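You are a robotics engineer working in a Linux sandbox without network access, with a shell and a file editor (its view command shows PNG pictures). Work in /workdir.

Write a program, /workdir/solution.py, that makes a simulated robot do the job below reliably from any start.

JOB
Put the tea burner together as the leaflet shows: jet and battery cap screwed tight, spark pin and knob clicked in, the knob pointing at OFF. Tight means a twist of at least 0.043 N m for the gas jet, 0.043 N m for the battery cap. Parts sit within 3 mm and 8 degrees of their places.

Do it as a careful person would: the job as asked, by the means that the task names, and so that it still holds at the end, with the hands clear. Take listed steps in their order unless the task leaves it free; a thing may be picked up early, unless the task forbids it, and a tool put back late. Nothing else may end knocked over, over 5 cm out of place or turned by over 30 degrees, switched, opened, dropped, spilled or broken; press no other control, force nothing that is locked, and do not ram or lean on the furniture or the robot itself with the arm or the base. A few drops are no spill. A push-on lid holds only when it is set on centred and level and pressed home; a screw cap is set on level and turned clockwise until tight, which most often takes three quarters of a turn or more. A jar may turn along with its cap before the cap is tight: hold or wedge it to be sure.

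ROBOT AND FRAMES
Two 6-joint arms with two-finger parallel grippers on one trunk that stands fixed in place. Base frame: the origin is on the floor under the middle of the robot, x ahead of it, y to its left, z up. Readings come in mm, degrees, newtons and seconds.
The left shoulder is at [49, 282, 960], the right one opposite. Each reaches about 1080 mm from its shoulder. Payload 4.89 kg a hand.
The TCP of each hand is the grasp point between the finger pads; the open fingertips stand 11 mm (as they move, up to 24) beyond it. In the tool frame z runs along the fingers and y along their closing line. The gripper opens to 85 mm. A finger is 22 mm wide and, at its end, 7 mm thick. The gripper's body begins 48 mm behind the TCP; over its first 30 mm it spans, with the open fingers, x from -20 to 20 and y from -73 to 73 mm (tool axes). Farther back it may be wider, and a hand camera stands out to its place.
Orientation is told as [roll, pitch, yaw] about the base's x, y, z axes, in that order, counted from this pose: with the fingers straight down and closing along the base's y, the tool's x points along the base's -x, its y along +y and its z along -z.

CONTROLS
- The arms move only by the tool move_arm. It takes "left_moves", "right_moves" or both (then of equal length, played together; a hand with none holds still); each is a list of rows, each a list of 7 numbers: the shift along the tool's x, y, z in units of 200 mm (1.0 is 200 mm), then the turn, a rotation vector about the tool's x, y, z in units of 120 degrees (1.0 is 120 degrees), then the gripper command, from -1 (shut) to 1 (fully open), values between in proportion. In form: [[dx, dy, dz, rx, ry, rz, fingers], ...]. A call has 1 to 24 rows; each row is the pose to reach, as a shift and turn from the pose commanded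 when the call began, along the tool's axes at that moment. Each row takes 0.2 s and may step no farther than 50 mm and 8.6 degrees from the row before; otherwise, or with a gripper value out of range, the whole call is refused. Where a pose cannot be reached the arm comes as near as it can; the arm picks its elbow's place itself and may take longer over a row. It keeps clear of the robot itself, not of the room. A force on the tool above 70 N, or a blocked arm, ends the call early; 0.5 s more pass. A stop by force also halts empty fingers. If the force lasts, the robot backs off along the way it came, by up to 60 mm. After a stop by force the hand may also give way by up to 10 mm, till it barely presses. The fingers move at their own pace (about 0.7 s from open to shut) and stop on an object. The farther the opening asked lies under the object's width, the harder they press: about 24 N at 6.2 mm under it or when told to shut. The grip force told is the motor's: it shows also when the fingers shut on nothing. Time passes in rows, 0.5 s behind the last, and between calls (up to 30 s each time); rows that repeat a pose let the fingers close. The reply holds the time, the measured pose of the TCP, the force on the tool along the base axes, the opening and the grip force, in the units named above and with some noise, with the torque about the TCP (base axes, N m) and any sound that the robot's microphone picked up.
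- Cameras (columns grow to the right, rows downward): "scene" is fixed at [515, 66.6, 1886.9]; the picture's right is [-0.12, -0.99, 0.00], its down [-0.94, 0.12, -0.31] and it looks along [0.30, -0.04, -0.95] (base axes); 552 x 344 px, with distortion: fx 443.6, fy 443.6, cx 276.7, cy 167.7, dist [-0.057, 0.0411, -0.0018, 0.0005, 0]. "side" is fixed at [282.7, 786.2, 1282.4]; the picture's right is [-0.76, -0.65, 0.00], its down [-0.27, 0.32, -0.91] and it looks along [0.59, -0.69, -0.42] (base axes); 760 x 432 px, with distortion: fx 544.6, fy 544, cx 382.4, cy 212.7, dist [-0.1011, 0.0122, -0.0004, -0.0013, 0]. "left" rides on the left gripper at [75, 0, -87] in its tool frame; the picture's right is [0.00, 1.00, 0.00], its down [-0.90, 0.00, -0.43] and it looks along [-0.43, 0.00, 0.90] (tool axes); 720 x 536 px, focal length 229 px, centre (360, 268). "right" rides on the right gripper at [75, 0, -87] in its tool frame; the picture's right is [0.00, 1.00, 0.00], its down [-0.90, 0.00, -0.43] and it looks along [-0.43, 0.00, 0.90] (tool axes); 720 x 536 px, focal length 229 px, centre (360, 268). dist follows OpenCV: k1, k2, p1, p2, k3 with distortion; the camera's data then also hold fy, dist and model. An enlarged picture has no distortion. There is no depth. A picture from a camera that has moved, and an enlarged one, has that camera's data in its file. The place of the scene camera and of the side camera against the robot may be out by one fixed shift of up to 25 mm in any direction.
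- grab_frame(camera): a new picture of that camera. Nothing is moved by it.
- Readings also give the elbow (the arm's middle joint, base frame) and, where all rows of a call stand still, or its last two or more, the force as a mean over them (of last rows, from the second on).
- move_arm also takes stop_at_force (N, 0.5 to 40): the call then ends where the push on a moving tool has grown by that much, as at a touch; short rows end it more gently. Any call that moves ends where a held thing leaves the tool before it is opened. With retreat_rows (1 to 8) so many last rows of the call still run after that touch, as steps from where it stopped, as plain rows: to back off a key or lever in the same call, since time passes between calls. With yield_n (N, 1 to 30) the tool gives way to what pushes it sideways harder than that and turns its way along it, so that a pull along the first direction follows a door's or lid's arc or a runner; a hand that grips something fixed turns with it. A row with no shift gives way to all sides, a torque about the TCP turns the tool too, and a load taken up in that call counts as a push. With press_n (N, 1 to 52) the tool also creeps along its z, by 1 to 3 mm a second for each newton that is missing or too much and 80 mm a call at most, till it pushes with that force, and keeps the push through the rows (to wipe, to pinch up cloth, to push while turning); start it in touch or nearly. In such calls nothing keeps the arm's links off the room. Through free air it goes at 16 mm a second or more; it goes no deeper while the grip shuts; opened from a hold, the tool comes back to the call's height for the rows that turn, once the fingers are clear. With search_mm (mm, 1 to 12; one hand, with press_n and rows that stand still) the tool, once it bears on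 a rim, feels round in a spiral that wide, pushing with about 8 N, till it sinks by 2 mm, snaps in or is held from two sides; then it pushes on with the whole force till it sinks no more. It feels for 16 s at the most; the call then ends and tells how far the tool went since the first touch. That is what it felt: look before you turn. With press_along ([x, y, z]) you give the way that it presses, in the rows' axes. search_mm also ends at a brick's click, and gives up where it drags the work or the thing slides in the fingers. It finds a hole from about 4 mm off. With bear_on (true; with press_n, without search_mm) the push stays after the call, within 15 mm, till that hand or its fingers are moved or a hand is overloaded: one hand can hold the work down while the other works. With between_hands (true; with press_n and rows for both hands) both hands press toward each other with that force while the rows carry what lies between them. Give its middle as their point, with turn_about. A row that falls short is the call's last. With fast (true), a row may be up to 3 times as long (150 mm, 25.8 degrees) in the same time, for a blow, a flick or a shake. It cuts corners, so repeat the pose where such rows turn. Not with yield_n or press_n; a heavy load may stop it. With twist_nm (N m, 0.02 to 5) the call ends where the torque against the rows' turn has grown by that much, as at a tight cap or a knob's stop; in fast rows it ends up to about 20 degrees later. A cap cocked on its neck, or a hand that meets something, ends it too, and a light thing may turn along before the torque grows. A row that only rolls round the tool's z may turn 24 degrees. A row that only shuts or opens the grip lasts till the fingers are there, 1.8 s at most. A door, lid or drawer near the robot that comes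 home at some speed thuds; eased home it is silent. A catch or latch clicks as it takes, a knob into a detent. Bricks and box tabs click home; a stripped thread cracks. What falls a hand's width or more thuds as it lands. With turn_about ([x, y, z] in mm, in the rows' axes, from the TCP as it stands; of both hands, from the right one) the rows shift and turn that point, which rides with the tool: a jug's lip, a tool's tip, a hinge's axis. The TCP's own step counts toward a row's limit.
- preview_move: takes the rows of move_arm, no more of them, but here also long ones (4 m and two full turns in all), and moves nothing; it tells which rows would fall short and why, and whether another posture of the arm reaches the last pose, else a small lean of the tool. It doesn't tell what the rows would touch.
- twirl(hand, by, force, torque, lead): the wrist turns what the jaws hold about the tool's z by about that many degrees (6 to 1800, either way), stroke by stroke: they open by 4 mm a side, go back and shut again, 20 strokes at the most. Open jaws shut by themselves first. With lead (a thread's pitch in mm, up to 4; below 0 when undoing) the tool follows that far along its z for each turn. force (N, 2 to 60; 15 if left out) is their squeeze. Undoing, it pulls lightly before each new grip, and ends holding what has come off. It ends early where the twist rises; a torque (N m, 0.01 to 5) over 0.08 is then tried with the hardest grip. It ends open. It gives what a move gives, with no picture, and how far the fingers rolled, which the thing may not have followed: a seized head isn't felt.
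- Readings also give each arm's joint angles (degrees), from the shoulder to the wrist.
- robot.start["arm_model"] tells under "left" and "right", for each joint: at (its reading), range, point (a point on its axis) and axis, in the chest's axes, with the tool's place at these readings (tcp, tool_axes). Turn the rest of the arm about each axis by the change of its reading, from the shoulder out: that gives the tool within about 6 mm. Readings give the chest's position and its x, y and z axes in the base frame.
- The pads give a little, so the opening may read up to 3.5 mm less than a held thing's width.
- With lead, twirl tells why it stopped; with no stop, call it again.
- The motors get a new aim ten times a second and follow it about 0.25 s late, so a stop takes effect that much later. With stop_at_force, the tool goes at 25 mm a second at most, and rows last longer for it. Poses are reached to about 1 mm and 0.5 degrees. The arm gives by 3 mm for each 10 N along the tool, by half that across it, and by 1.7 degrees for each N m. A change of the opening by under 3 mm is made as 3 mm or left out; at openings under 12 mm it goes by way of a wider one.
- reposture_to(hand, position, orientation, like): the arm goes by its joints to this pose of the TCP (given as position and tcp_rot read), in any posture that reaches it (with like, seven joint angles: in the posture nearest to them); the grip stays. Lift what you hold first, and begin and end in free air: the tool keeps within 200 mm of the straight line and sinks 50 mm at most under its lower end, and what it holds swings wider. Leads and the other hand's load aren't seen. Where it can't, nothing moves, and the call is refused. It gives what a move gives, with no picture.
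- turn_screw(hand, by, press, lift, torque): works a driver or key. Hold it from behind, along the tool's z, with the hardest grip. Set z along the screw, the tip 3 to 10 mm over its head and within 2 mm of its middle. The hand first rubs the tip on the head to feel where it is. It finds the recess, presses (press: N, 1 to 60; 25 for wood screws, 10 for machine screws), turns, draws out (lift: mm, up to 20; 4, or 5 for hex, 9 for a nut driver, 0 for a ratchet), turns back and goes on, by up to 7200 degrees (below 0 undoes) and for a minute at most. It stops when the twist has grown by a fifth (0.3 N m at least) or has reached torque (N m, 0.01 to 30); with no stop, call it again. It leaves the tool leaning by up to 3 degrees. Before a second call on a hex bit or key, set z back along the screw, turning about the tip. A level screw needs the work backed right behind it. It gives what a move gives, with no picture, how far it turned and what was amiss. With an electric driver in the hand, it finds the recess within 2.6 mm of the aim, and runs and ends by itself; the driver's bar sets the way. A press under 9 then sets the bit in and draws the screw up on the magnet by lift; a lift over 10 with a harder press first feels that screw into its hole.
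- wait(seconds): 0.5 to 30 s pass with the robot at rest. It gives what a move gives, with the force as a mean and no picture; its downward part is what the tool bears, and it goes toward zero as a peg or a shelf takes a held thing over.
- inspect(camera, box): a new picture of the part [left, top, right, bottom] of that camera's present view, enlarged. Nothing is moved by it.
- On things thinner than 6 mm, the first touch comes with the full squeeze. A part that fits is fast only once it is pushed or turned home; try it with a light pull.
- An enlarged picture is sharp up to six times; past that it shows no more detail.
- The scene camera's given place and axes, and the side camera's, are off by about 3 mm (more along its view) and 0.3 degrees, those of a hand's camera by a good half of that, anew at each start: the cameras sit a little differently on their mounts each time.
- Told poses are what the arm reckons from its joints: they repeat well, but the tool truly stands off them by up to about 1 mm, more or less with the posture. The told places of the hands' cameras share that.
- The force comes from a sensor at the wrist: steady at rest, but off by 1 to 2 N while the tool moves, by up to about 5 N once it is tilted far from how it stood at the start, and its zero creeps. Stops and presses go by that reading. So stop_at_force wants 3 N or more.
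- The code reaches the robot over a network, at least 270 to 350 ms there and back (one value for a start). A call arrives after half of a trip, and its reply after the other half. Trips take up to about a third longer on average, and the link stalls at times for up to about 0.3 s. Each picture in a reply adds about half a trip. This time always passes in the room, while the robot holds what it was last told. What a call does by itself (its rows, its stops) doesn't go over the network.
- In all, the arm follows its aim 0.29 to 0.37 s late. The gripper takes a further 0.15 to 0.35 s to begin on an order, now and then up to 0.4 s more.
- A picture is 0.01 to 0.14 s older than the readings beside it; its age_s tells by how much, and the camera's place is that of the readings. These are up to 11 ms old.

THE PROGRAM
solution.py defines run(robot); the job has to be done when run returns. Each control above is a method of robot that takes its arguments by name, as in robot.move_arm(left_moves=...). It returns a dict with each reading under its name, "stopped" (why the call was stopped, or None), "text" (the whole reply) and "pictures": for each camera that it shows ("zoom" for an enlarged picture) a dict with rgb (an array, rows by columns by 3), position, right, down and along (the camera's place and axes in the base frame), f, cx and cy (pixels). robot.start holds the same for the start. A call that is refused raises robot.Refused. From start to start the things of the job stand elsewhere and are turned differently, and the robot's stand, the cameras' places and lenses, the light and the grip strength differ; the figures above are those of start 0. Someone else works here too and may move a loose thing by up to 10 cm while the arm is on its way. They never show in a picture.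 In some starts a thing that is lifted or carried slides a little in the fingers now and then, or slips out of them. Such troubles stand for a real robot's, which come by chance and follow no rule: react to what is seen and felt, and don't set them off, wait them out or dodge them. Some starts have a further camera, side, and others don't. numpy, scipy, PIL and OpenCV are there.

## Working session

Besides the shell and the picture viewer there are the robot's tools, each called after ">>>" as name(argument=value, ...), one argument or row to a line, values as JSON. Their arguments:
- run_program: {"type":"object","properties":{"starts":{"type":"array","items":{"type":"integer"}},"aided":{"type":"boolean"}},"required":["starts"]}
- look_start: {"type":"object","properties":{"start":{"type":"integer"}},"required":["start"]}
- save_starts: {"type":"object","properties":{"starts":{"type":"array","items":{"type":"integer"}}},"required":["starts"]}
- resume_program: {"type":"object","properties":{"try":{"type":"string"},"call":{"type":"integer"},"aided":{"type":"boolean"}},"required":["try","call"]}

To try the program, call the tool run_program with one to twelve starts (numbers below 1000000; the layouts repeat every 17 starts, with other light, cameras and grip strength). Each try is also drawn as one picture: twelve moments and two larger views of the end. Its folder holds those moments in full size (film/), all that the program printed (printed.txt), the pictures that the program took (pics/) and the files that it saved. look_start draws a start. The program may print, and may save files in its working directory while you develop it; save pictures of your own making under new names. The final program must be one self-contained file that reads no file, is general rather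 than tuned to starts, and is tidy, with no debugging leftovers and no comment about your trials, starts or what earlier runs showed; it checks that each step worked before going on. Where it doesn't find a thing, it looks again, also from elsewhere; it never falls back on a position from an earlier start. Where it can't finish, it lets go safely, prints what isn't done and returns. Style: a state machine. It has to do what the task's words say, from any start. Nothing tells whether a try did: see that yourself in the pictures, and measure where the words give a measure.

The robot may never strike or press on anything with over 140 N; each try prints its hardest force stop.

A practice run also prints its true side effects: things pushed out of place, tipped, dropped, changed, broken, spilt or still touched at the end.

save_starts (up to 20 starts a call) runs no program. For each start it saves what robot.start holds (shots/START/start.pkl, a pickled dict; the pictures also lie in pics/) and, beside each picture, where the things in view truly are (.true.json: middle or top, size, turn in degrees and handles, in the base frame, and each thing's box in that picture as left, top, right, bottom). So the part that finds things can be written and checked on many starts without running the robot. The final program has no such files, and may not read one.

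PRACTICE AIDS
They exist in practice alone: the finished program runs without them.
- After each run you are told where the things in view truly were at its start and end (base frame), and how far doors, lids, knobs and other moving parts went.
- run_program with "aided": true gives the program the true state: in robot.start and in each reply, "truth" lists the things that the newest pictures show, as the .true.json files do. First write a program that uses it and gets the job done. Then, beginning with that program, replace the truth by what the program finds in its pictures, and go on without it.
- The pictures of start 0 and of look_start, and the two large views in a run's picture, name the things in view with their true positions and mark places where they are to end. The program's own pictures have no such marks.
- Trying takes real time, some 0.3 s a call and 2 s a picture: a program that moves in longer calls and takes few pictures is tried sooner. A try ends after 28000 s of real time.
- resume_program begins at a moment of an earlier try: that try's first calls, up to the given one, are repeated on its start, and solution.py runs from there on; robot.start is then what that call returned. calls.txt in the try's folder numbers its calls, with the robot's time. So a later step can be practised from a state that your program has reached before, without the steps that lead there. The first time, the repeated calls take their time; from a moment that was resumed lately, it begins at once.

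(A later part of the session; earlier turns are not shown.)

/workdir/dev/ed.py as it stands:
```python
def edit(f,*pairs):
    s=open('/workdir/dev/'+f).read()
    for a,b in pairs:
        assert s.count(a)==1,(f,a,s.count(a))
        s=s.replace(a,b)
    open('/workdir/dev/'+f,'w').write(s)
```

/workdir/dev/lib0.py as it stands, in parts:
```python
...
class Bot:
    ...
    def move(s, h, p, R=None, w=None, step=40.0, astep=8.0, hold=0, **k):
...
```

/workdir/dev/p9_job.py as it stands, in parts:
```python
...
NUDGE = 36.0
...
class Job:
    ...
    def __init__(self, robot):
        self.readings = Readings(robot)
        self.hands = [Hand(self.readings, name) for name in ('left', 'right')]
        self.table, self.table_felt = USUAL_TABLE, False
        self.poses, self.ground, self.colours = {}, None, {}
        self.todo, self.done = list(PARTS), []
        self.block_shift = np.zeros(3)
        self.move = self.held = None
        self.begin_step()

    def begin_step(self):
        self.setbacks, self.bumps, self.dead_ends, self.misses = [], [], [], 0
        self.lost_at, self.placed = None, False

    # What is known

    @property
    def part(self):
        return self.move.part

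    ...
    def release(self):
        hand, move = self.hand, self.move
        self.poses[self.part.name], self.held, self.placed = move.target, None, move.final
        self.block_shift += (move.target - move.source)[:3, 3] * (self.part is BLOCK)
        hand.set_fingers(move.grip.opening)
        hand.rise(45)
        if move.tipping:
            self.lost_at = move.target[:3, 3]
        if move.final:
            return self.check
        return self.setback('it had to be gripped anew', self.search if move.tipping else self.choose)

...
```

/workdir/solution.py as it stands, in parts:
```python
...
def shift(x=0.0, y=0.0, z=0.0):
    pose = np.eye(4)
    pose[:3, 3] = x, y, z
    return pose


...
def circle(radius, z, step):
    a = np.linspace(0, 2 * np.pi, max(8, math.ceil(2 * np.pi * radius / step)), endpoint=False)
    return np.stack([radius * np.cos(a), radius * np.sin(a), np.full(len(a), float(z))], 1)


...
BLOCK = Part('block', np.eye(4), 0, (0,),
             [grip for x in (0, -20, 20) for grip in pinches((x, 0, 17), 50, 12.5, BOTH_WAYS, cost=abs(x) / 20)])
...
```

>>> run_program(
  starts=[250,251,252,253,254,255,256,257,258,259,260,261],
)

```text
start 250: the program ran to its end; ended at 500 s after 217 calls; force stops 0; side effects: none; picture: runs/045_start250/film.png
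truly, at the start (base frame, mm): tea burner body middle [857.0, -69.0, 785.0], turned -94.0 degrees; drip ring middle [870.0, -437.0, 748.0], turned -43.0 degrees; burner cup middle [947.0, -272.0, 756.0], turned -141.0 degrees; flame ring middle [791.0, -262.0, 748.0], turned -178.0 degrees; burner cap middle [697.0, -300.0, 746.0], turned -59.0 degrees; pan support middle [976.0, 346.0, 772.0], turned 126.0 degrees; tea pan trivet middle [780.0, 354.0, 750.0], turned 108.0 degrees; knob collar middle [698.0, -430.0, 744.0], turned 77.0 degrees; battery middle [676.0, -27.0, 765.0], turned -93.0 degrees; gas jet middle [660.0, -228.0, 746.0], turned -51.0 degrees; spark pin middle [768.0, 189.0, 745.0], turned 81.0 degrees; gas knob middle [968.0, 153.0, 753.0], turned -2.0 degrees; battery cap middle [905.0, 117.0, 752.0], turned 34.0 degrees; parts block middle [725.0, 130.0, 751.0], turned -90.0 degrees
truly, at the end (base frame, mm): tea burner body middle [857.0, -69.0, 785.0], turned -94.0 degrees; drip ring middle [879.0, -71.0, 818.0], turned -94.0 degrees; burner cup middle [880.0, -71.0, 830.0], turned -130.0 degrees; flame ring middle [880.0, -71.0, 848.0], turned -163.0 degrees; burner cap middle [880.0, -71.0, 856.0], turned -48.0 degrees; pan support middle [880.0, -70.0, 842.0], turned 86.0 degrees; tea pan trivet middle [881.0, -70.0, 877.0], turned 86.0 degrees; knob collar middle [742.0, -122.0, 814.0], turned 103.0 degrees; battery middle [751.0, 3.0, 807.0], turned -82.0 degrees; gas jet middle [880.0, -71.0, 829.0], turned 146.0 degrees; spark pin middle [916.0, -73.0, 830.0], turned 164.0 degrees; gas knob middle [743.0, -121.0, 832.0], turned -94.0 degrees; battery cap middle [751.0, 3.0, 826.0], turned -179.0 degrees
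The tea burner is put together.
115 support: not where had be

start 251: the program ran to its end; ended at 488 s after 226 calls; force stops 0; side effects: none; picture: runs/045_start251/film.png
truly, at the start (base frame, mm): tea burner body middle [858.0, -20.0, 785.0], turned -93.0 degrees; drip ring middle [1041.0, -381.0, 748.0], turned 166.0 degrees; burner cup middle [783.0, -239.0, 756.0], turned -155.0 degrees; flame ring middle [786.0, -347.0, 748.0], turned 13.0 degrees; burner cap middle [893.0, -203.0, 746.0], turned 95.0 degrees; pan support middle [874.0, 352.0, 772.0], turned 166.0 degrees; tea pan trivet middle [688.0, 341.0, 750.0], turned 81.0 degrees; knob collar middle [863.0, -466.0, 744.0], turned -69.0 degrees; battery middle [654.0, 105.0, 765.0], turned -110.0 degrees; gas jet middle [676.0, -2.0, 746.0], turned 124.0 degrees; spark pin middle [765.0, 195.0, 774.0], turned -86.0 degrees; gas knob middle [982.0, 202.0, 753.0], turned -80.0 degrees; battery cap middle [850.0, 170.0, 752.0], turned -29.0 degrees; parts block middle [740.0, 193.0, 751.0], turned -86.0 degrees
truly, at the end (base frame, mm): tea burner body middle [858.0, -19.0, 785.0], turned -92.0 degrees; drip ring middle [880.0, -21.0, 818.0], turned -92.0 degrees; burner cup middle [880.0, -20.0, 830.0], turned -127.0 degrees; flame ring middle [881.0, -20.0, 848.0], turned 40.0 degrees; burner cap middle [880.0, -20.0, 856.0], turned 61.0 degrees; pan support middle [879.0, -20.0, 842.0], turned 178.0 degrees; tea pan trivet middle [880.0, -20.0, 877.0], turned 88.0 degrees; knob collar middle [744.0, -75.0, 814.0], turned -41.0 degrees; battery middle [750.0, 50.0, 807.0], turned -113.0 degrees; gas jet middle [880.0, -20.0, 829.0], turned 178.0 degrees; spark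 pin middle [916.0, -22.0, 831.0], turned -92.0 degrees; gas knob middle [745.0, -74.0, 832.0], turned -92.0 degrees; battery cap middle [750.0, 50.0, 826.0], turned 119.0 degrees
The tea burner is put together.

start 252: the program ran to its end; ended at 582 s after 262 calls; force stops 0; side effects: none; picture: runs/045_start252/film.png
truly, at the start (base frame, mm): tea burner body middle [859.0, -174.0, 785.0], turned -89.0 degrees; drip ring middle [1018.0, -501.0, 748.0], turned -138.0 degrees; burner cup middle [816.0, -350.0, 756.0], turned -134.0 degrees; flame ring middle [692.0, -495.0, 748.0], turned -143.0 degrees; burner cap middle [829.0, -445.0, 746.0], turned -94.0 degrees; pan support middle [927.0, 235.0, 772.0], turned -82.0 degrees; tea pan trivet middle [697.0, 191.0, 750.0], turned -93.0 degrees; knob collar middle [794.0, -564.0, 744.0], turned -28.0 degrees; battery middle [681.0, -25.0, 765.0], turned 43.0 degrees; gas jet middle [692.0, -424.0, 746.0], turned 103.0 degrees; spark pin middle [852.0, 57.0, 745.0], turned 158.0 degrees; gas knob middle [984.0, -13.0, 753.0], turned 41.0 degrees; battery cap middle [871.0, -10.0, 752.0], turned -176.0 degrees; parts block middle [799.0, 79.0, 751.0], turned -106.0 degrees
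truly, at the end (base frame, mm): tea burner body middle [858.0, -175.0, 785.0], turned -89.0 degrees; drip ring middle [880.0, -174.0, 818.0], turned -88.0 degrees; burner cup middle [881.0, -174.0, 830.0], turned -73.0 degrees; flame ring middle [882.0, -175.0, 848.0], turned -121.0 degrees; burner cap middle [882.0, -175.0, 856.0], turned -78.0 degrees; pan support middle [881.0, -174.0, 842.0], turned -89.0 degrees; tea pan trivet middle [882.0, -174.0, 877.0], turned -179.0 degrees; knob collar middle [749.0, -238.0, 814.0], turned -12.0 degrees; battery middle [746.0, -113.0, 807.0], turned 45.0 degrees; gas jet middle [881.0, -174.0, 829.0], turned -104.0 degrees; gas knob middle [749.0, -237.0, 832.0], turned -89.0 degrees; battery cap middle [746.0, -112.0, 826.0], turned -24.0 degrees
The tea burner is put together.
58 pin: no grip on is fr / 114 ring: slipped out of t

start 253: the program ran to its end; ended at 487 s after 229 calls; force stops 0; side effects: none; picture: runs/045_start253/film.png
truly, at the start (base frame, mm): tea burner body middle [874.0, -88.0, 785.0], turned -89.0 degrees; drip ring middle [913.0, -513.0, 748.0], turned -180.0 degrees; burner cup middle [859.0, -379.0, 756.0], turned -6.0 degrees; flame ring middle [673.0, -367.0, 748.0], turned 42.0 degrees; burner cap middle [782.0, -334.0, 746.0], turned -8.0 degrees; pan support middle [953.0, 329.0, 772.0], turned -129.0 degrees; tea pan trivet middle [760.0, 247.0, 750.0], turned -83.0 degrees; knob collar middle [782.0, -408.0, 744.0], turned 81.0 degrees; battery middle [692.0, 146.0, 765.0], turned -4.0 degrees; gas jet middle [669.0, -160.0, 746.0], turned 66.0 degrees; spark pin middle [828.0, 90.0, 745.0], turned 123.0 degrees; gas knob middle [1019.0, 100.0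, 753.0], turned -169.0 degrees; battery cap middle [898.0, 145.0, 752.0], turned -14.0 degrees; parts block middle [725.0, 80.0, 751.0], turned -90.0 degrees
truly, at the end (base frame, mm): tea burner body middle [873.0, -88.0, 785.0], turned -89.0 degrees; drip ring middle [895.0, -88.0, 818.0], turned -89.0 degrees; burner cup middle [896.0, -88.0, 830.0], turned 10.0 degrees; flame ring middle [896.0, -88.0, 848.0], turned 72.0 degrees; burner cap middle [896.0, -88.0, 856.0], turned 8.0 degrees; pan support middle [897.0, -88.0, 842.0], turned -179.0 degrees; tea pan trivet middle [897.0, -87.0, 877.0], turned -89.0 degrees; knob collar middle [763.0, -151.0, 814.0], turned 113.0 degrees; battery middle [761.0, -25.0, 807.0], turned -18.0 degrees; gas jet middle [896.0, -88.0, 829.0], turned 106.0 degrees; spark pin middle [932.0, -87.0, 830.0], turned -177.0 degrees; gas knob middle [764.0, -150.0, 832.0], turned -88.0 degrees; battery cap middle [762.0, -25.0, 826.0], turned 136.0 degrees
The tea burner is put together.

start 254: the program ran to its end; ended at 505 s after 232 calls; force stops 0; side effects: none; picture: runs/045_start254/film.png
truly, at the start (base frame, mm): tea burner body middle [875.0, -45.0, 785.0], turned -86.0 degrees; drip ring middle [947.0, -401.0, 748.0], turned -68.0 degrees; burner cup middle [1026.0, -248.0, 756.0], turned 170.0 degrees; flame ring middle [907.0, -233.0, 748.0], turned 30.0 degrees; burner cap middle [813.0, -261.0, 746.0], turned 165.0 degrees; pan support middle [1058.0, 340.0, 772.0], turned 13.0 degrees; tea pan trivet middle [820.0, 403.0, 750.0], turned 129.0 degrees; knob collar middle [823.0, -538.0, 744.0], turned -55.0 degrees; battery middle [685.0, 244.0, 765.0], turned -179.0 degrees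; gas jet middle [739.0, -197.0, 746.0], turned 174.0 degrees; spark pin middle [788.0, 184.0, 745.0], turned 109.0 degrees; gas knob middle [966.0, 190.0, 753.0], turned -50.0 degrees; battery cap middle [926.0, 122.0, 752.0], turned 127.0 degrees; parts block middle [775.0, 130.0, 751.0], turned -90.0 degrees
truly, at the end (base frame, mm): tea burner body middle [875.0, -46.0, 785.0], turned -86.0 degrees; drip ring middle [898.0, -44.0, 818.0], turned -87.0 degrees; burner cup middle [897.0, -44.0, 830.0], turned 174.0 degrees; flame ring middle [897.0, -45.0, 848.0], turned 4.0 degrees; burner cap middle [897.0, -44.0, 856.0], turned -176.0 degrees; pan support middle [896.0, -44.0, 842.0], turned 4.0 degrees; tea pan trivet middle [896.0, -44.0, 877.0], turned 94.0 degrees; knob collar middle [768.0, -113.0, 814.0], turned -20.0 degrees; battery middle [760.0, 12.0, 807.0], turned 154.0 degrees; gas jet middle [897.0, -44.0, 829.0], turned 169.0 degrees; spark pin middle [933.0, -42.0, 830.0], turned 91.0 degrees; gas knob middle [768.0, -112.0, 832.0], turned -87.0 degrees; battery cap middle [760.0, 12.0, 826.0], turned -34.0 degrees
The tea burner is put together.

start 255: the program ran to its end; ended at 509 s after 238 calls; force stops 0; side effects: none; picture: runs/045_start255/film.png
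truly, at the start (base frame, mm): tea burner body middle [888.0, 50.0, 785.0], turned -90.0 degrees; drip ring middle [853.0, -374.0, 748.0], turned -171.0 degrees; burner cup middle [955.0, -142.0, 756.0], turned 79.0 degrees; flame ring middle [819.0, -124.0, 748.0], turned 178.0 degrees; burner cap middle [850.0, -230.0, 746.0], turned -155.0 degrees; pan support middle [1040.0, 400.0, 772.0], turned 1.0 degrees; tea pan trivet middle [858.0, 390.0, 750.0], turned -70.0 degrees; knob collar middle [706.0, -282.0, 744.0], turned 166.0 degrees; battery middle [700.0, 120.0, 765.0], turned 123.0 degrees; gas jet middle [763.0, -181.0, 746.0], turned -120.0 degrees; spark pin middle [754.0, 219.0, 745.0], turned 161.0 degrees; gas knob middle [900.0, 252.0, 753.0], turned -8.0 degrees; battery cap middle [845.0, 197.0, 752.0], turned 84.0 degrees; parts block middle [743.0, 254.0, 751.0], turned -101.0 degrees
truly, at the end (base frame, mm): tea burner body middle [887.0, 50.0, 785.0], turned -90.0 degrees; drip ring middle [909.0, 50.0, 818.0], turned -90.0 degrees; burner cup middle [910.0, 50.0, 830.0], turned 94.0 degrees; flame ring middle [910.0, 50.0, 848.0], turned 148.0 degrees; burner cap middle [910.0, 50.0, 856.0], turned -125.0 degrees; pan support middle [910.0, 50.0, 842.0], turned 0.0 degrees; tea pan trivet middle [911.0, 50.0, 877.0], turned -90.0 degrees; knob collar middle [776.0, -10.0, 814.0], turned -180.0 degrees; battery middle [776.0, 115.0, 807.0], turned 123.0 degrees; gas jet middle [910.0, 50.0, 829.0], turned -60.0 degrees; spark pin middle [946.0, 51.0, 830.0], turned 92.0 degrees; gas knob middle [777.0, -10.0, 832.0], turned -90.0 degrees; battery cap middle [777.0, 115.0, 826.0], turned -49.0 degrees
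The tea burner is put together.
75 pin: no grip on is fr

start 256: the program ran to its end; ended at 601 s after 257 calls; force stops 0; side effects: none; picture: runs/045_start256/film.png
truly, at the start (base frame, mm): tea burner body middle [840.0, -161.0, 785.0], turned -93.0 degrees; drip ring middle [1028.0, -494.0, 748.0], turned -9.0 degrees; burner cup middle [919.0, -356.0, 756.0], turned -68.0 degrees; flame ring middle [797.0, -341.0, 748.0], turned -90.0 degrees; burner cap middle [759.0, -459.0, 746.0], turned -45.0 degrees; pan support middle [904.0, 171.0, 772.0], turned 169.0 degrees; tea pan trivet middle [701.0, 317.0, 750.0], turned 77.0 degrees; knob collar middle [695.0, -362.0, 744.0], turned 54.0 degrees; battery middle [622.0, 115.0, 765.0], turned -143.0 degrees; gas jet middle [648.0, -249.0, 746.0], turned 60.0 degrees; spark pin middle [743.0, -8.0, 745.0], turned 166.0 degrees; gas knob middle [960.0, 5.0, 753.0], turned 20.0 degrees; battery cap middle [820.0, 12.0, 752.0], turned -97.0 degrees; parts block middle [725.0, 30.0, 751.0], turned -90.0 degrees
truly, at the end (base frame, mm): tea burner body middle [840.0, -161.0, 785.0], turned -93.0 degrees; drip ring middle [861.0, -162.0, 818.0], turned -93.0 degrees; burner cup middle [863.0, -162.0, 830.0], turned -56.0 degrees; flame ring middle [863.0, -162.0, 848.0], turned -123.0 degrees; burner cap middle [864.0, -162.0, 856.0], turned -18.0 degrees; pan support middle [861.0, -162.0, 842.0], turned 87.0 degrees; tea pan trivet middle [861.0, -162.0, 877.0], turned -3.0 degrees; knob collar middle [726.0, -214.0, 814.0], turned 55.0 degrees; battery middle [732.0, -90.0, 807.0], turned -161.0 degrees; gas jet middle [862.0, -162.0, 829.0], turned -168.0 degrees; spark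 pin middle [898.0, -164.0, 831.0], turned 160.0 degrees; gas knob middle [726.0, -215.0, 832.0], turned -93.0 degrees; battery cap middle [733.0, -90.0, 826.0], turned 112.0 degrees
The tea burner is put together.
57 pin: no grip on is fr / 62 pin: slipped out of t / 70 pin: no grip on is fr

start 257: the program ran to its end; ended at 508 s after 222 calls; force stops 0; side effects: none; picture: runs/045_start257/film.png
truly, at the start (base frame, mm): tea burner body middle [838.0, 50.0, 785.0], turned -90.0 degrees; drip ring middle [1001.0, -291.0, 748.0], turned 156.0 degrees; burner cup middle [902.0, -140.0, 756.0], turned -32.0 degrees; flame ring middle [796.0, -133.0, 748.0], turned -128.0 degrees; burner cap middle [737.0, -301.0, 746.0], turned 66.0 degrees; pan support middle [902.0, 448.0, 772.0], turned -177.0 degrees; tea pan trivet middle [697.0, 433.0, 750.0], turned -171.0 degrees; knob collar middle [1000.0, -119.0, 744.0], turned 45.0 degrees; battery middle [667.0, 80.0, 765.0], turned -176.0 degrees; gas jet middle [667.0, -122.0, 746.0], turned -8.0 degrees; spark pin middle [667.0, 160.0, 745.0], turned 138.0 degrees; gas knob middle [952.0, 211.0, 753.0], turned -92.0 degrees; battery cap middle [885.0, 260.0, 752.0], turned 108.0 degrees; parts block middle [725.0, 230.0, 751.0], turned -90.0 degrees
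truly, at the end (base frame, mm): tea burner body middle [837.0, 50.0, 785.0], turned -90.0 degrees; drip ring middle [860.0, 49.0, 818.0], turned -90.0 degrees; burner cup middle [860.0, 49.0, 830.0], turned -17.0 degrees; flame ring middle [860.0, 50.0, 848.0], turned -68.0 degrees; burner cap middle [860.0, 50.0, 856.0], turned 96.0 degrees; pan support middle [860.0, 49.0, 842.0], turned 90.0 degrees; tea pan trivet middle [861.0, 49.0, 877.0], turned -180.0 degrees; knob collar middle [726.0, -10.0, 814.0], turned 15.0 degrees; battery middle [727.0, 115.0, 807.0], turned 168.0 degrees; gas jet middle [860.0, 50.0, 829.0], turned -135.0 degrees; spark pin middle [896.0, 50.0, 830.0], turned 176.0 degrees; gas knob middle [727.0, -10.0, 832.0], turned -90.0 degrees; battery cap middle [727.0, 115.0, 826.0], turned -118.0 degrees
The tea burner is put together.
12 jet: not where had be

start 258: the program ran to its end; ended at 547 s after 258 calls; force stops 0; side effects: none; picture: runs/045_start258/film.png
truly, at the start (base frame, mm): tea burner body middle [892.0, 58.0, 785.0], turned -90.0 degrees; drip ring middle [967.0, -253.0, 748.0], turned -110.0 degrees; burner cup middle [747.0, -209.0, 756.0], turned -82.0 degrees; flame ring middle [766.0, -326.0, 748.0], turned -15.0 degrees; burner cap middle [834.0, -224.0, 746.0], turned -94.0 degrees; pan support middle [998.0, 361.0, 772.0], turned -81.0 degrees; tea pan trivet middle [774.0, 398.0, 750.0], turned -157.0 degrees; knob collar middle [779.0, -460.0, 744.0], turned -38.0 degrees; battery middle [710.0, 172.0, 765.0], turned 14.0 degrees; gas jet middle [738.0, -119.0, 746.0], turned 43.0 degrees; spark pin middle [733.0, 288.0, 745.0], turned 174.0 degrees; gas knob middle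 [941.0, 224.0, 753.0], turned 130.0 degrees; battery cap middle [845.0, 229.0, 752.0], turned 16.0 degrees; parts block middle [737.0, 253.0, 751.0], turned -74.0 degrees
truly, at the end (base frame, mm): tea burner body middle [892.0, 58.0, 785.0], turned -90.0 degrees; drip ring middle [913.0, 58.0, 818.0], turned -90.0 degrees; burner cup middle [914.0, 58.0, 830.0], turned -22.0 degrees; flame ring middle [914.0, 59.0, 848.0], turned 4.0 degrees; burner cap middle [915.0, 59.0, 856.0], turned -79.0 degrees; pan support middle [915.0, 58.0, 842.0], turned -90.0 degrees; tea pan trivet middle [916.0, 58.0, 877.0], turned 180.0 degrees; knob collar middle [780.0, -2.0, 814.0], turned -8.0 degrees; battery middle [781.0, 123.0, 807.0], turned 14.0 degrees; gas jet middle [914.0, 58.0, 829.0], turned 60.0 degrees; spark pin middle [950.0, 58.0, 831.0], turned -167.0 degrees; gas knob middle [781.0, -2.0, 832.0], turned -90.0 degrees; battery cap middle [781.0, 123.0, 826.0], turned -163.0 degrees
The tea burner is put together.
76 pin: no grip on is fr / 169 trivet: not where had be

start 259: the program ran to its end; ended at 554 s after 252 calls; force stops 0; side effects: none; picture: runs/045_start259/film.png
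truly, at the start (base frame, mm): tea burner body middle [876.0, -74.0, 785.0], turned -92.0 degrees; drip ring middle [974.0, -521.0, 748.0], turned 70.0 degrees; burner cup middle [956.0, -364.0, 756.0], turned 106.0 degrees; flame ring middle [744.0, -331.0, 748.0], turned 17.0 degrees; burner cap middle [854.0, -265.0, 746.0], turned -88.0 degrees; pan support middle [960.0, 335.0, 772.0], turned 55.0 degrees; tea pan trivet middle [768.0, 324.0, 750.0], turned 173.0 degrees; knob collar middle [714.0, -420.0, 744.0], turned 141.0 degrees; battery middle [744.0, 77.0, 765.0], turned 66.0 degrees; gas jet middle [792.0, -238.0, 746.0], turned -129.0 degrees; spark pin middle [784.0, 131.0, 745.0], turned -113.0 degrees; gas knob middle [1063.0, 151.0, 753.0], turned -48.0 degrees; battery cap middle [924.0, 152.0, 752.0], turned 8.0 degrees; parts block middle [767.0, 167.0, 751.0], turned -99.0 degrees
truly, at the end (base frame, mm): tea burner body middle [876.0, -74.0, 785.0], turned -92.0 degrees; drip ring middle [899.0, -75.0, 818.0], turned -94.0 degrees; burner cup middle [898.0, -75.0, 830.0], turned 119.0 degrees; flame ring middle [899.0, -76.0, 848.0], turned 29.0 degrees; burner cap middle [899.0, -76.0, 856.0], turned -90.0 degrees; pan support middle [899.0, -75.0, 842.0], turned -2.0 degrees; tea pan trivet middle [899.0, -76.0, 877.0], turned 178.0 degrees; knob collar middle [763.0, -130.0, 814.0], turned 170.0 degrees; battery middle [768.0, -5.0, 807.0], turned 109.0 degrees; spark pin middle [934.0, -76.0, 830.0], turned -171.0 degrees; gas knob middle [763.0, -130.0, 832.0], turned -93.0 degrees; battery cap middle [768.0, -5.0, 826.0], turned 156.0 degrees
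The tea burner is put together.
77 pin: no grip on is fr

start 260: the program ran to its end; ended at 626 s after 275 calls; force stops 0; side effects: none; picture: runs/045_start260/film.png
truly, at the start (base frame, mm): tea burner body middle [888.0, -100.0, 785.0], turned -90.0 degrees; drip ring middle [978.0, -436.0, 748.0], turned -10.0 degrees; burner cup middle [813.0, -498.0, 756.0], turned 117.0 degrees; flame ring middle [942.0, -288.0, 748.0], turned -65.0 degrees; burner cap middle [832.0, -367.0, 746.0], turned 9.0 degrees; pan support middle [1102.0, 149.0, 772.0], turned -127.0 degrees; tea pan trivet middle [851.0, 278.0, 750.0], turned -9.0 degrees; knob collar middle [721.0, -483.0, 744.0], turned 131.0 degrees; battery middle [693.0, -7.0, 765.0], turned -22.0 degrees; gas jet middle [701.0, -249.0, 746.0], turned 133.0 degrees; spark pin middle [780.0, 66.0, 745.0], turned -101.0 degrees; gas knob middle [945.0, 87.0, 753.0], turned 78.0 degrees; battery cap middle [900.0, 152.0, 752.0], turned 69.0 degrees; parts block middle [751.0, 95.0, 751.0], turned -71.0 degrees
truly, at the end (base frame, mm): tea burner body middle [887.0, -100.0, 785.0], turned -90.0 degrees; drip ring middle [909.0, -100.0, 818.0], turned -90.0 degrees; burner cup middle [909.0, -100.0, 830.0], turned 147.0 degrees; flame ring middle [909.0, -100.0, 848.0], turned -95.0 degrees; burner cap middle [910.0, -100.0, 856.0], turned 24.0 degrees; pan support middle [910.0, -99.0, 842.0], turned -180.0 degrees; tea pan trivet middle [911.0, -99.0, 877.0], turned 0.0 degrees; knob collar middle [776.0, -160.0, 814.0], turned 153.0 degrees; battery middle [776.0, -35.0, 807.0], turned -39.0 degrees; gas jet middle [909.0, -100.0, 829.0], turned -150.0 degrees; spark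 pin middle [945.0, -100.0, 830.0], turned -168.0 degrees; gas knob middle [776.0, -160.0, 832.0], turned -90.0 degrees; battery cap middle [776.0, -35.0, 826.0], turned -142.0 degrees
The tea burner is put together.
73 pin: no grip on is fr / 158 support: did not go down  / 184 collar: not where had be

start 261: the program ran to its end; ended at 511 s after 240 calls; force stops 0; side effects: none; picture: runs/045_start261/film.png
truly, at the start (base frame, mm): tea burner body middle [854.0, -104.0, 785.0], turned -95.0 degrees; drip ring middle [1027.0, -475.0, 748.0], turned 171.0 degrees; burner cup middle [850.0, -304.0, 756.0], turned 41.0 degrees; flame ring middle [719.0, -368.0, 748.0], turned -61.0 degrees; burner cap middle [848.0, -503.0, 746.0], turned -130.0 degrees; pan support middle [915.0, 335.0, 772.0], turned 8.0 degrees; tea pan trivet middle [717.0, 237.0, 750.0], turned 79.0 degrees; knob collar middle [734.0, -281.0, 744.0], turned 85.0 degrees; battery middle [661.0, 39.0, 765.0], turned -6.0 degrees; gas jet middle [649.0, -329.0, 746.0], turned 5.0 degrees; spark pin middle [797.0, 87.0, 745.0], turned -156.0 degrees; gas knob middle [964.0, 87.0, 753.0], turned -65.0 degrees; battery cap middle [877.0, 152.0, 752.0], turned 45.0 degrees; parts block middle [737.0, 113.0, 751.0], turned -119.0 degrees
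truly, at the end (base frame, mm): tea burner body middle [854.0, -104.0, 785.0], turned -95.0 degrees; drip ring middle [876.0, -107.0, 818.0], turned -94.0 degrees; burner cup middle [876.0, -107.0, 830.0], turned 51.0 degrees; flame ring middle [877.0, -106.0, 848.0], turned -51.0 degrees; burner cap middle [877.0, -106.0, 856.0], turned -104.0 degrees; pan support middle [877.0, -106.0, 842.0], turned -5.0 degrees; tea pan trivet middle [878.0, -106.0, 877.0], turned -5.0 degrees; knob collar middle [738.0, -155.0, 814.0], turned 51.0 degrees; battery middle [749.0, -30.0, 807.0], turned -10.0 degrees; gas jet middle [876.0, -106.0, 829.0], turned -154.0 degrees; spark pin middle [912.0, -109.0, 830.0], turned -150.0 degrees; gas knob middle [739.0, -155.0, 832.0], turned -95.0 degrees; battery cap middle [749.0, -30.0, 826.0], turned -169.0 degrees
The tea burner is put together.
61 pin: no grip on is fr
```

```bash
cd /workdir/dev; python lg.py 045_start256 56 100 | cut -c1-250 | head -40; echo; python lg.py 045_start260 145 170 | cut -c1-250 | head -30; sed -n 296,308p p9_job.py
```

```text
57 PLAN block -12.40 left VIA w 50 66 pick [728.6 29.4 775.6 y -180.0 t 168.0] spare 104 roll -18 place [732.9 65.1 775.6 y -180.0 t 168.0] spare 116 roll -16
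57 SETBACK spark pin no grip on it is free -> approach
59 SEEN block [724.4 29.4 740.0 y 0.0 t 0.0] 0.91 moved [-0.4 0.0 0.0] turn [0.0 0.0 0.0]
59 NEIGHBOUR spark pin [761.2 -13.1 745.0 y 166.3 t 90.0] 0.71 moved [-0.4 1.1 0.0] turn [-0.0 0.0 1.2]
62 SETBACK spark pin it slipped out of the fingers -> let_go
68 SURVEY body [860.0 -164.0] gas jet [862.0 -163.0] drip ring [862.0 -163.0] pan support [903.0 170.0] burner cup [918.0 -359.0] flame ring [796.0 -345.0] burner cap [758.0 -462.0] knob collar [694.0 -366.0] gas knob [958.0 1.0] battery cap [819.0 1
70 PLAN block -11.50 left VIA w 50 58 pick [727.0 26.9 774.9 y -177.2 t 174.0] spare 129 roll -22 place [722.6 62.7 774.9 y -177.2 t 174.0] spare 150 roll -20
70 SETBACK spark pin no grip on it is free -> approach
72 SEEN block [725.5 27.2 740.0 y 2.9 t 0.0] 0.83 moved [0.4 0.3 0.0] turn [0.0 0.0 0.1]
72 NEIGHBOUR spark pin [761.2 -12.8 745.0 y 166.5 t 90.0] 0.72 moved [0.6 2.2 0.0] turn [-0.0 -0.0 -0.5]
77 LOWERED True height -0.11 off [0.6 0.2]
79 SETBACK spark pin it had to be gripped anew -> choose
80 PLAN spark pin 26.20 left VIA w 39 55 pick [743.6 -2.4 764.0 y -103.5 t 180.0] spare 123 roll -98 place [724.2 175.8 764.0 y 135.0 t 180.0] spare 220 roll 35
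82 SEEN spark pin [761.7 -13.3 745.0 y 165.9 t 90.0] 0.78 moved [0.5 -0.5 0.0] turn [0.0 0.0 -0.5]
87 LOWERED True height -0.77 off [0.1 0.0]
89 SETBACK spark pin it had to be gripped anew -> choose
90 PLAN spark pin 12.80 left final w 10 26 pick [730.8 190.8 764.4 y -135.0 t 126.0] spare 83 roll -27 place [878.9 -163.5 846.0 y 176.8 t 144.0] spare 22 roll -23
92 SEEN spark pin [705.2 166.7 745.0 y 45.4 t 90.0] 0.78 moved [-1.0 0.5 0.0] turn [0.0 -0.0 0.4]
96 HELD spark pin [898.3 -165.7 829.6 y -3.1 t 0.6] 0.78 moved [0.2 -0.1 -0.0] turn [-0.2 -0.7 -0.0]
97 WIDE body [862.3 -162.2 740.2 y -3.2 t 0.0] 0.54 moved [0.0 0.4 0.3] turn [0.0 0.0 0.1]
97 MATE body [862.9 -162.1 739.6 y -3.0 t 0.0] 0.67 moved [0.5 0.2 -0.4] turn [0.0 0.0 0.2]
99 LOWERED True height 5.36 off [-0.1 -0.2]
100 > l 17 {stop_at_force: 20} [878.9 -163.1 845.4] [0.0 -36.5 -3.0] F [-1.6 -0.8 3.9] T [0.11 -0.13 0.14] w 9.90 44.60 heard: snap | stopped in row 16 : touchs line as far along as the tool got
100 PRESSED height -0.63 snap

146 CHECK burner cap [910.2 -99.6 848.8 y 14.9 t 0.4] 0.84 moved [0.4 0.2 -0.4] turn [0.3 -0.3 0.0]
148 PLAN pan support 12.00 left final w 45.50 61.50 pick [1086.0 208.6 816.4 y -171.7 t 133.0] spare 12 roll -10 place [946.1 -51.1 886.9 y 134.9 t 133.0] spare 64 roll 21
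150 SEEN pan support [1103.0 148.6 739.3 y 53.3 t 0.0] 0.47 moved [0.1 -1.7 0.0] turn [0.0 0.0 -0.0]
154 HELD pan support [910.7 -100.5 828.0 y -90.3 t 0.6] 0.45 moved [0.2 0.4 1.5] turn [-0.6 -0.0 -0.4]
155 WIDE body [910.9 -100.3 740.1 y 0.2 t 0.0] 0.57 moved [1.5 -0.8 0.9] turn [0.0 0.0 0.2]
155 MATE body [912.7 -102.1 739.3 y 0.2 t 0.0] 0.53 moved [1.9 -1.8 -0.0] turn [0.0 0.0 0.1]
157 LOWERED True height 5.58 off [-0.6 0.6]
158 > l 3 {press_n: 8 search_mm: 4 } [951.4 -52.0 885.9] [-2.8 -46.5 -40.6] F [-14.7 -2.8 5.2] T [-0.48 0.19 -0.27] w 47.20 39.20 went: [3.5 1.2 -4.6]
158 SEARCHED height 2.05 off [2.3 -1.0]
158 SETBACK pan support it did not go down to its seat -> carry
160 HELD pan support [916.5 -95.5 822.2 y -89.4 t 3.9] 0.41 moved [-2.8 3.2 1.9] turn [2.3 2.2 -0.4]
161 WIDE body [911.4 -100.1 739.7 y 0.1 t 0.0] 0.57 moved [-1.3 2.0 0.5] turn [0.0 0.0 -0.1]
161 MATE body [912.0 -100.2 739.5 y -0.2 t 0.0] 0.52 moved [0.6 -0.2 0.2] turn [0.0 0.0 -0.3]
163 LOWERED True height 4.08 off [-0.3 -0.1]
164 > l 3 {press_n: 8 search_mm: 4 } [944.7 -52.0 884.4] [0.8 -50.4 -42.9] F [-2.0 -0.4 -2.1] T [-0.01 -0.35 0.17] w 47.20 37.50 went: [-2.3 0.5 -3.7] | stopped in row 3 : it sank and bears again or is held from two sides; the commanded pose is now t
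164 SEARCHED height 0.26 off [-0.4 -0.9]
167 CHECK pan support [910.3 -100.0 810.1 y -88.7 t 0.2] 0.56 moved [-1.7 0.2 0.3] turn [-0.1 -0.1 1.5]
168 PLAN trivet 3.80 left final w 4.60 20.60 pick [817.4 285.1 776.2 y 170.7 t 155.0] spare 254 roll 9 place [877.6 -100.1 903.7 y 179.8 t 155.0] spare 25 roll -24
170 SEEN trivet [852.2 277.5 739.3 y 80.8 t 0.0] 0.50 moved [0.7 -2.0 0.0] turn [0.0 0.0 0.1]
        for name in self.neighbours(part.name, 45):
            other, relief = PARTS.get(name, BLOCK), self.relief(name)
            picks = cheapest(ways_to_take(self.hands, other, self.poses[name], relief), 6)
            in_the_way = any(ways_to_take(self.hands, part, pose, self.relief(part.name, name)))
            for step in np.vstack([circle(NUDGE, 0, 9), circle(NUDGE * 0.6, 0, 9)]):
                rest = shift(*step - self.block_shift * (other is BLOCK)) @ self.poses[name]
                points = moved(rest, other.shape.points[::7])
                room = relief.room(points).min()
                inland = np.linalg.norm(self.ground.spots - rest[:2, 3], axis=1).min(initial=np.inf) < 30
                if room > 4 and inland and norm((rest - self.poses[name])[:3, 3]) > 10:
                    cost = 20 * (not in_the_way) - min(away(points).min(), 40) / 4 - min(room, 12) / 3
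                    moves += [to_rest(pick, rest, relief, cost) for pick in picks]
        self.misses += 1
```

```bash
cd /workdir/dev; python - <<'P'
from ed import edit
edit('p9_job.py',
("""        self.block_shift = np.zeros(3)
        self.move = self.held = None
""","""        self.move = self.held = self.block_home = None
"""),
("""            for step in np.vstack([circle(NUDGE, 0, 9), circle(NUDGE * 0.6, 0, 9)]):
                rest = shift(*step - self.block_shift * (other is BLOCK)) @ self.poses[name]
""","""            home = self.block_home if other is BLOCK and self.block_home is not None else self.poses[name]
            for step in np.vstack([circle(NUDGE, 0, 9), circle(NUDGE * 0.6, 0, 9)]):
                rest = shift(*step) @ home
"""),
("""            self.lost_at, self.placed = None, False
        if part.proud""","""            self.lost_at, self.placed = None, False
        if part is BLOCK and self.block_home is None:
            self.block_home = move.source
        if part.proud"""),
("""        self.block_shift += (move.target - move.source)[:3, 3] * (self.part is BLOCK)
""",""))
P
grep -n block_ p*.py; mkdir -p old/v36; cp p*.py old/v36/; sh final.sh; grep -n "debug\|DBG" ../solution.py; awk 'length>120' ../solution.py | wc -l; wc -l ../solution.py; python -m pyflakes ../solution.py 2>&1 | head; cp ../solution.py old/final_v36.py; cat final.sh
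```

```text
p9_job.py:20:        self.move = self.held = self.block_home = None
p9_job.py:299:            home = self.block_home if other is BLOCK and self.block_home is not None else self.poses[name]
p9_job.py:359:        if part is BLOCK and self.block_home is None:
p9_job.py:360:            self.block_home = move.source
0
1973 ../solution.py
python3.13: No module named pyflakes
# final.sh: the clean program
cd /workdir/dev; python - <<'P'
import glob,re
parts=[''.join(l for l in open(f) if '#DBG' not in l).strip('\n') for f in sorted(glob.glob('p[1-9]_*.py'))]
open('final.py','w').write('\n\n\n'.join(parts)+'\n')
P
python -m py_compile final.py && cp final.py ../solution.py
```

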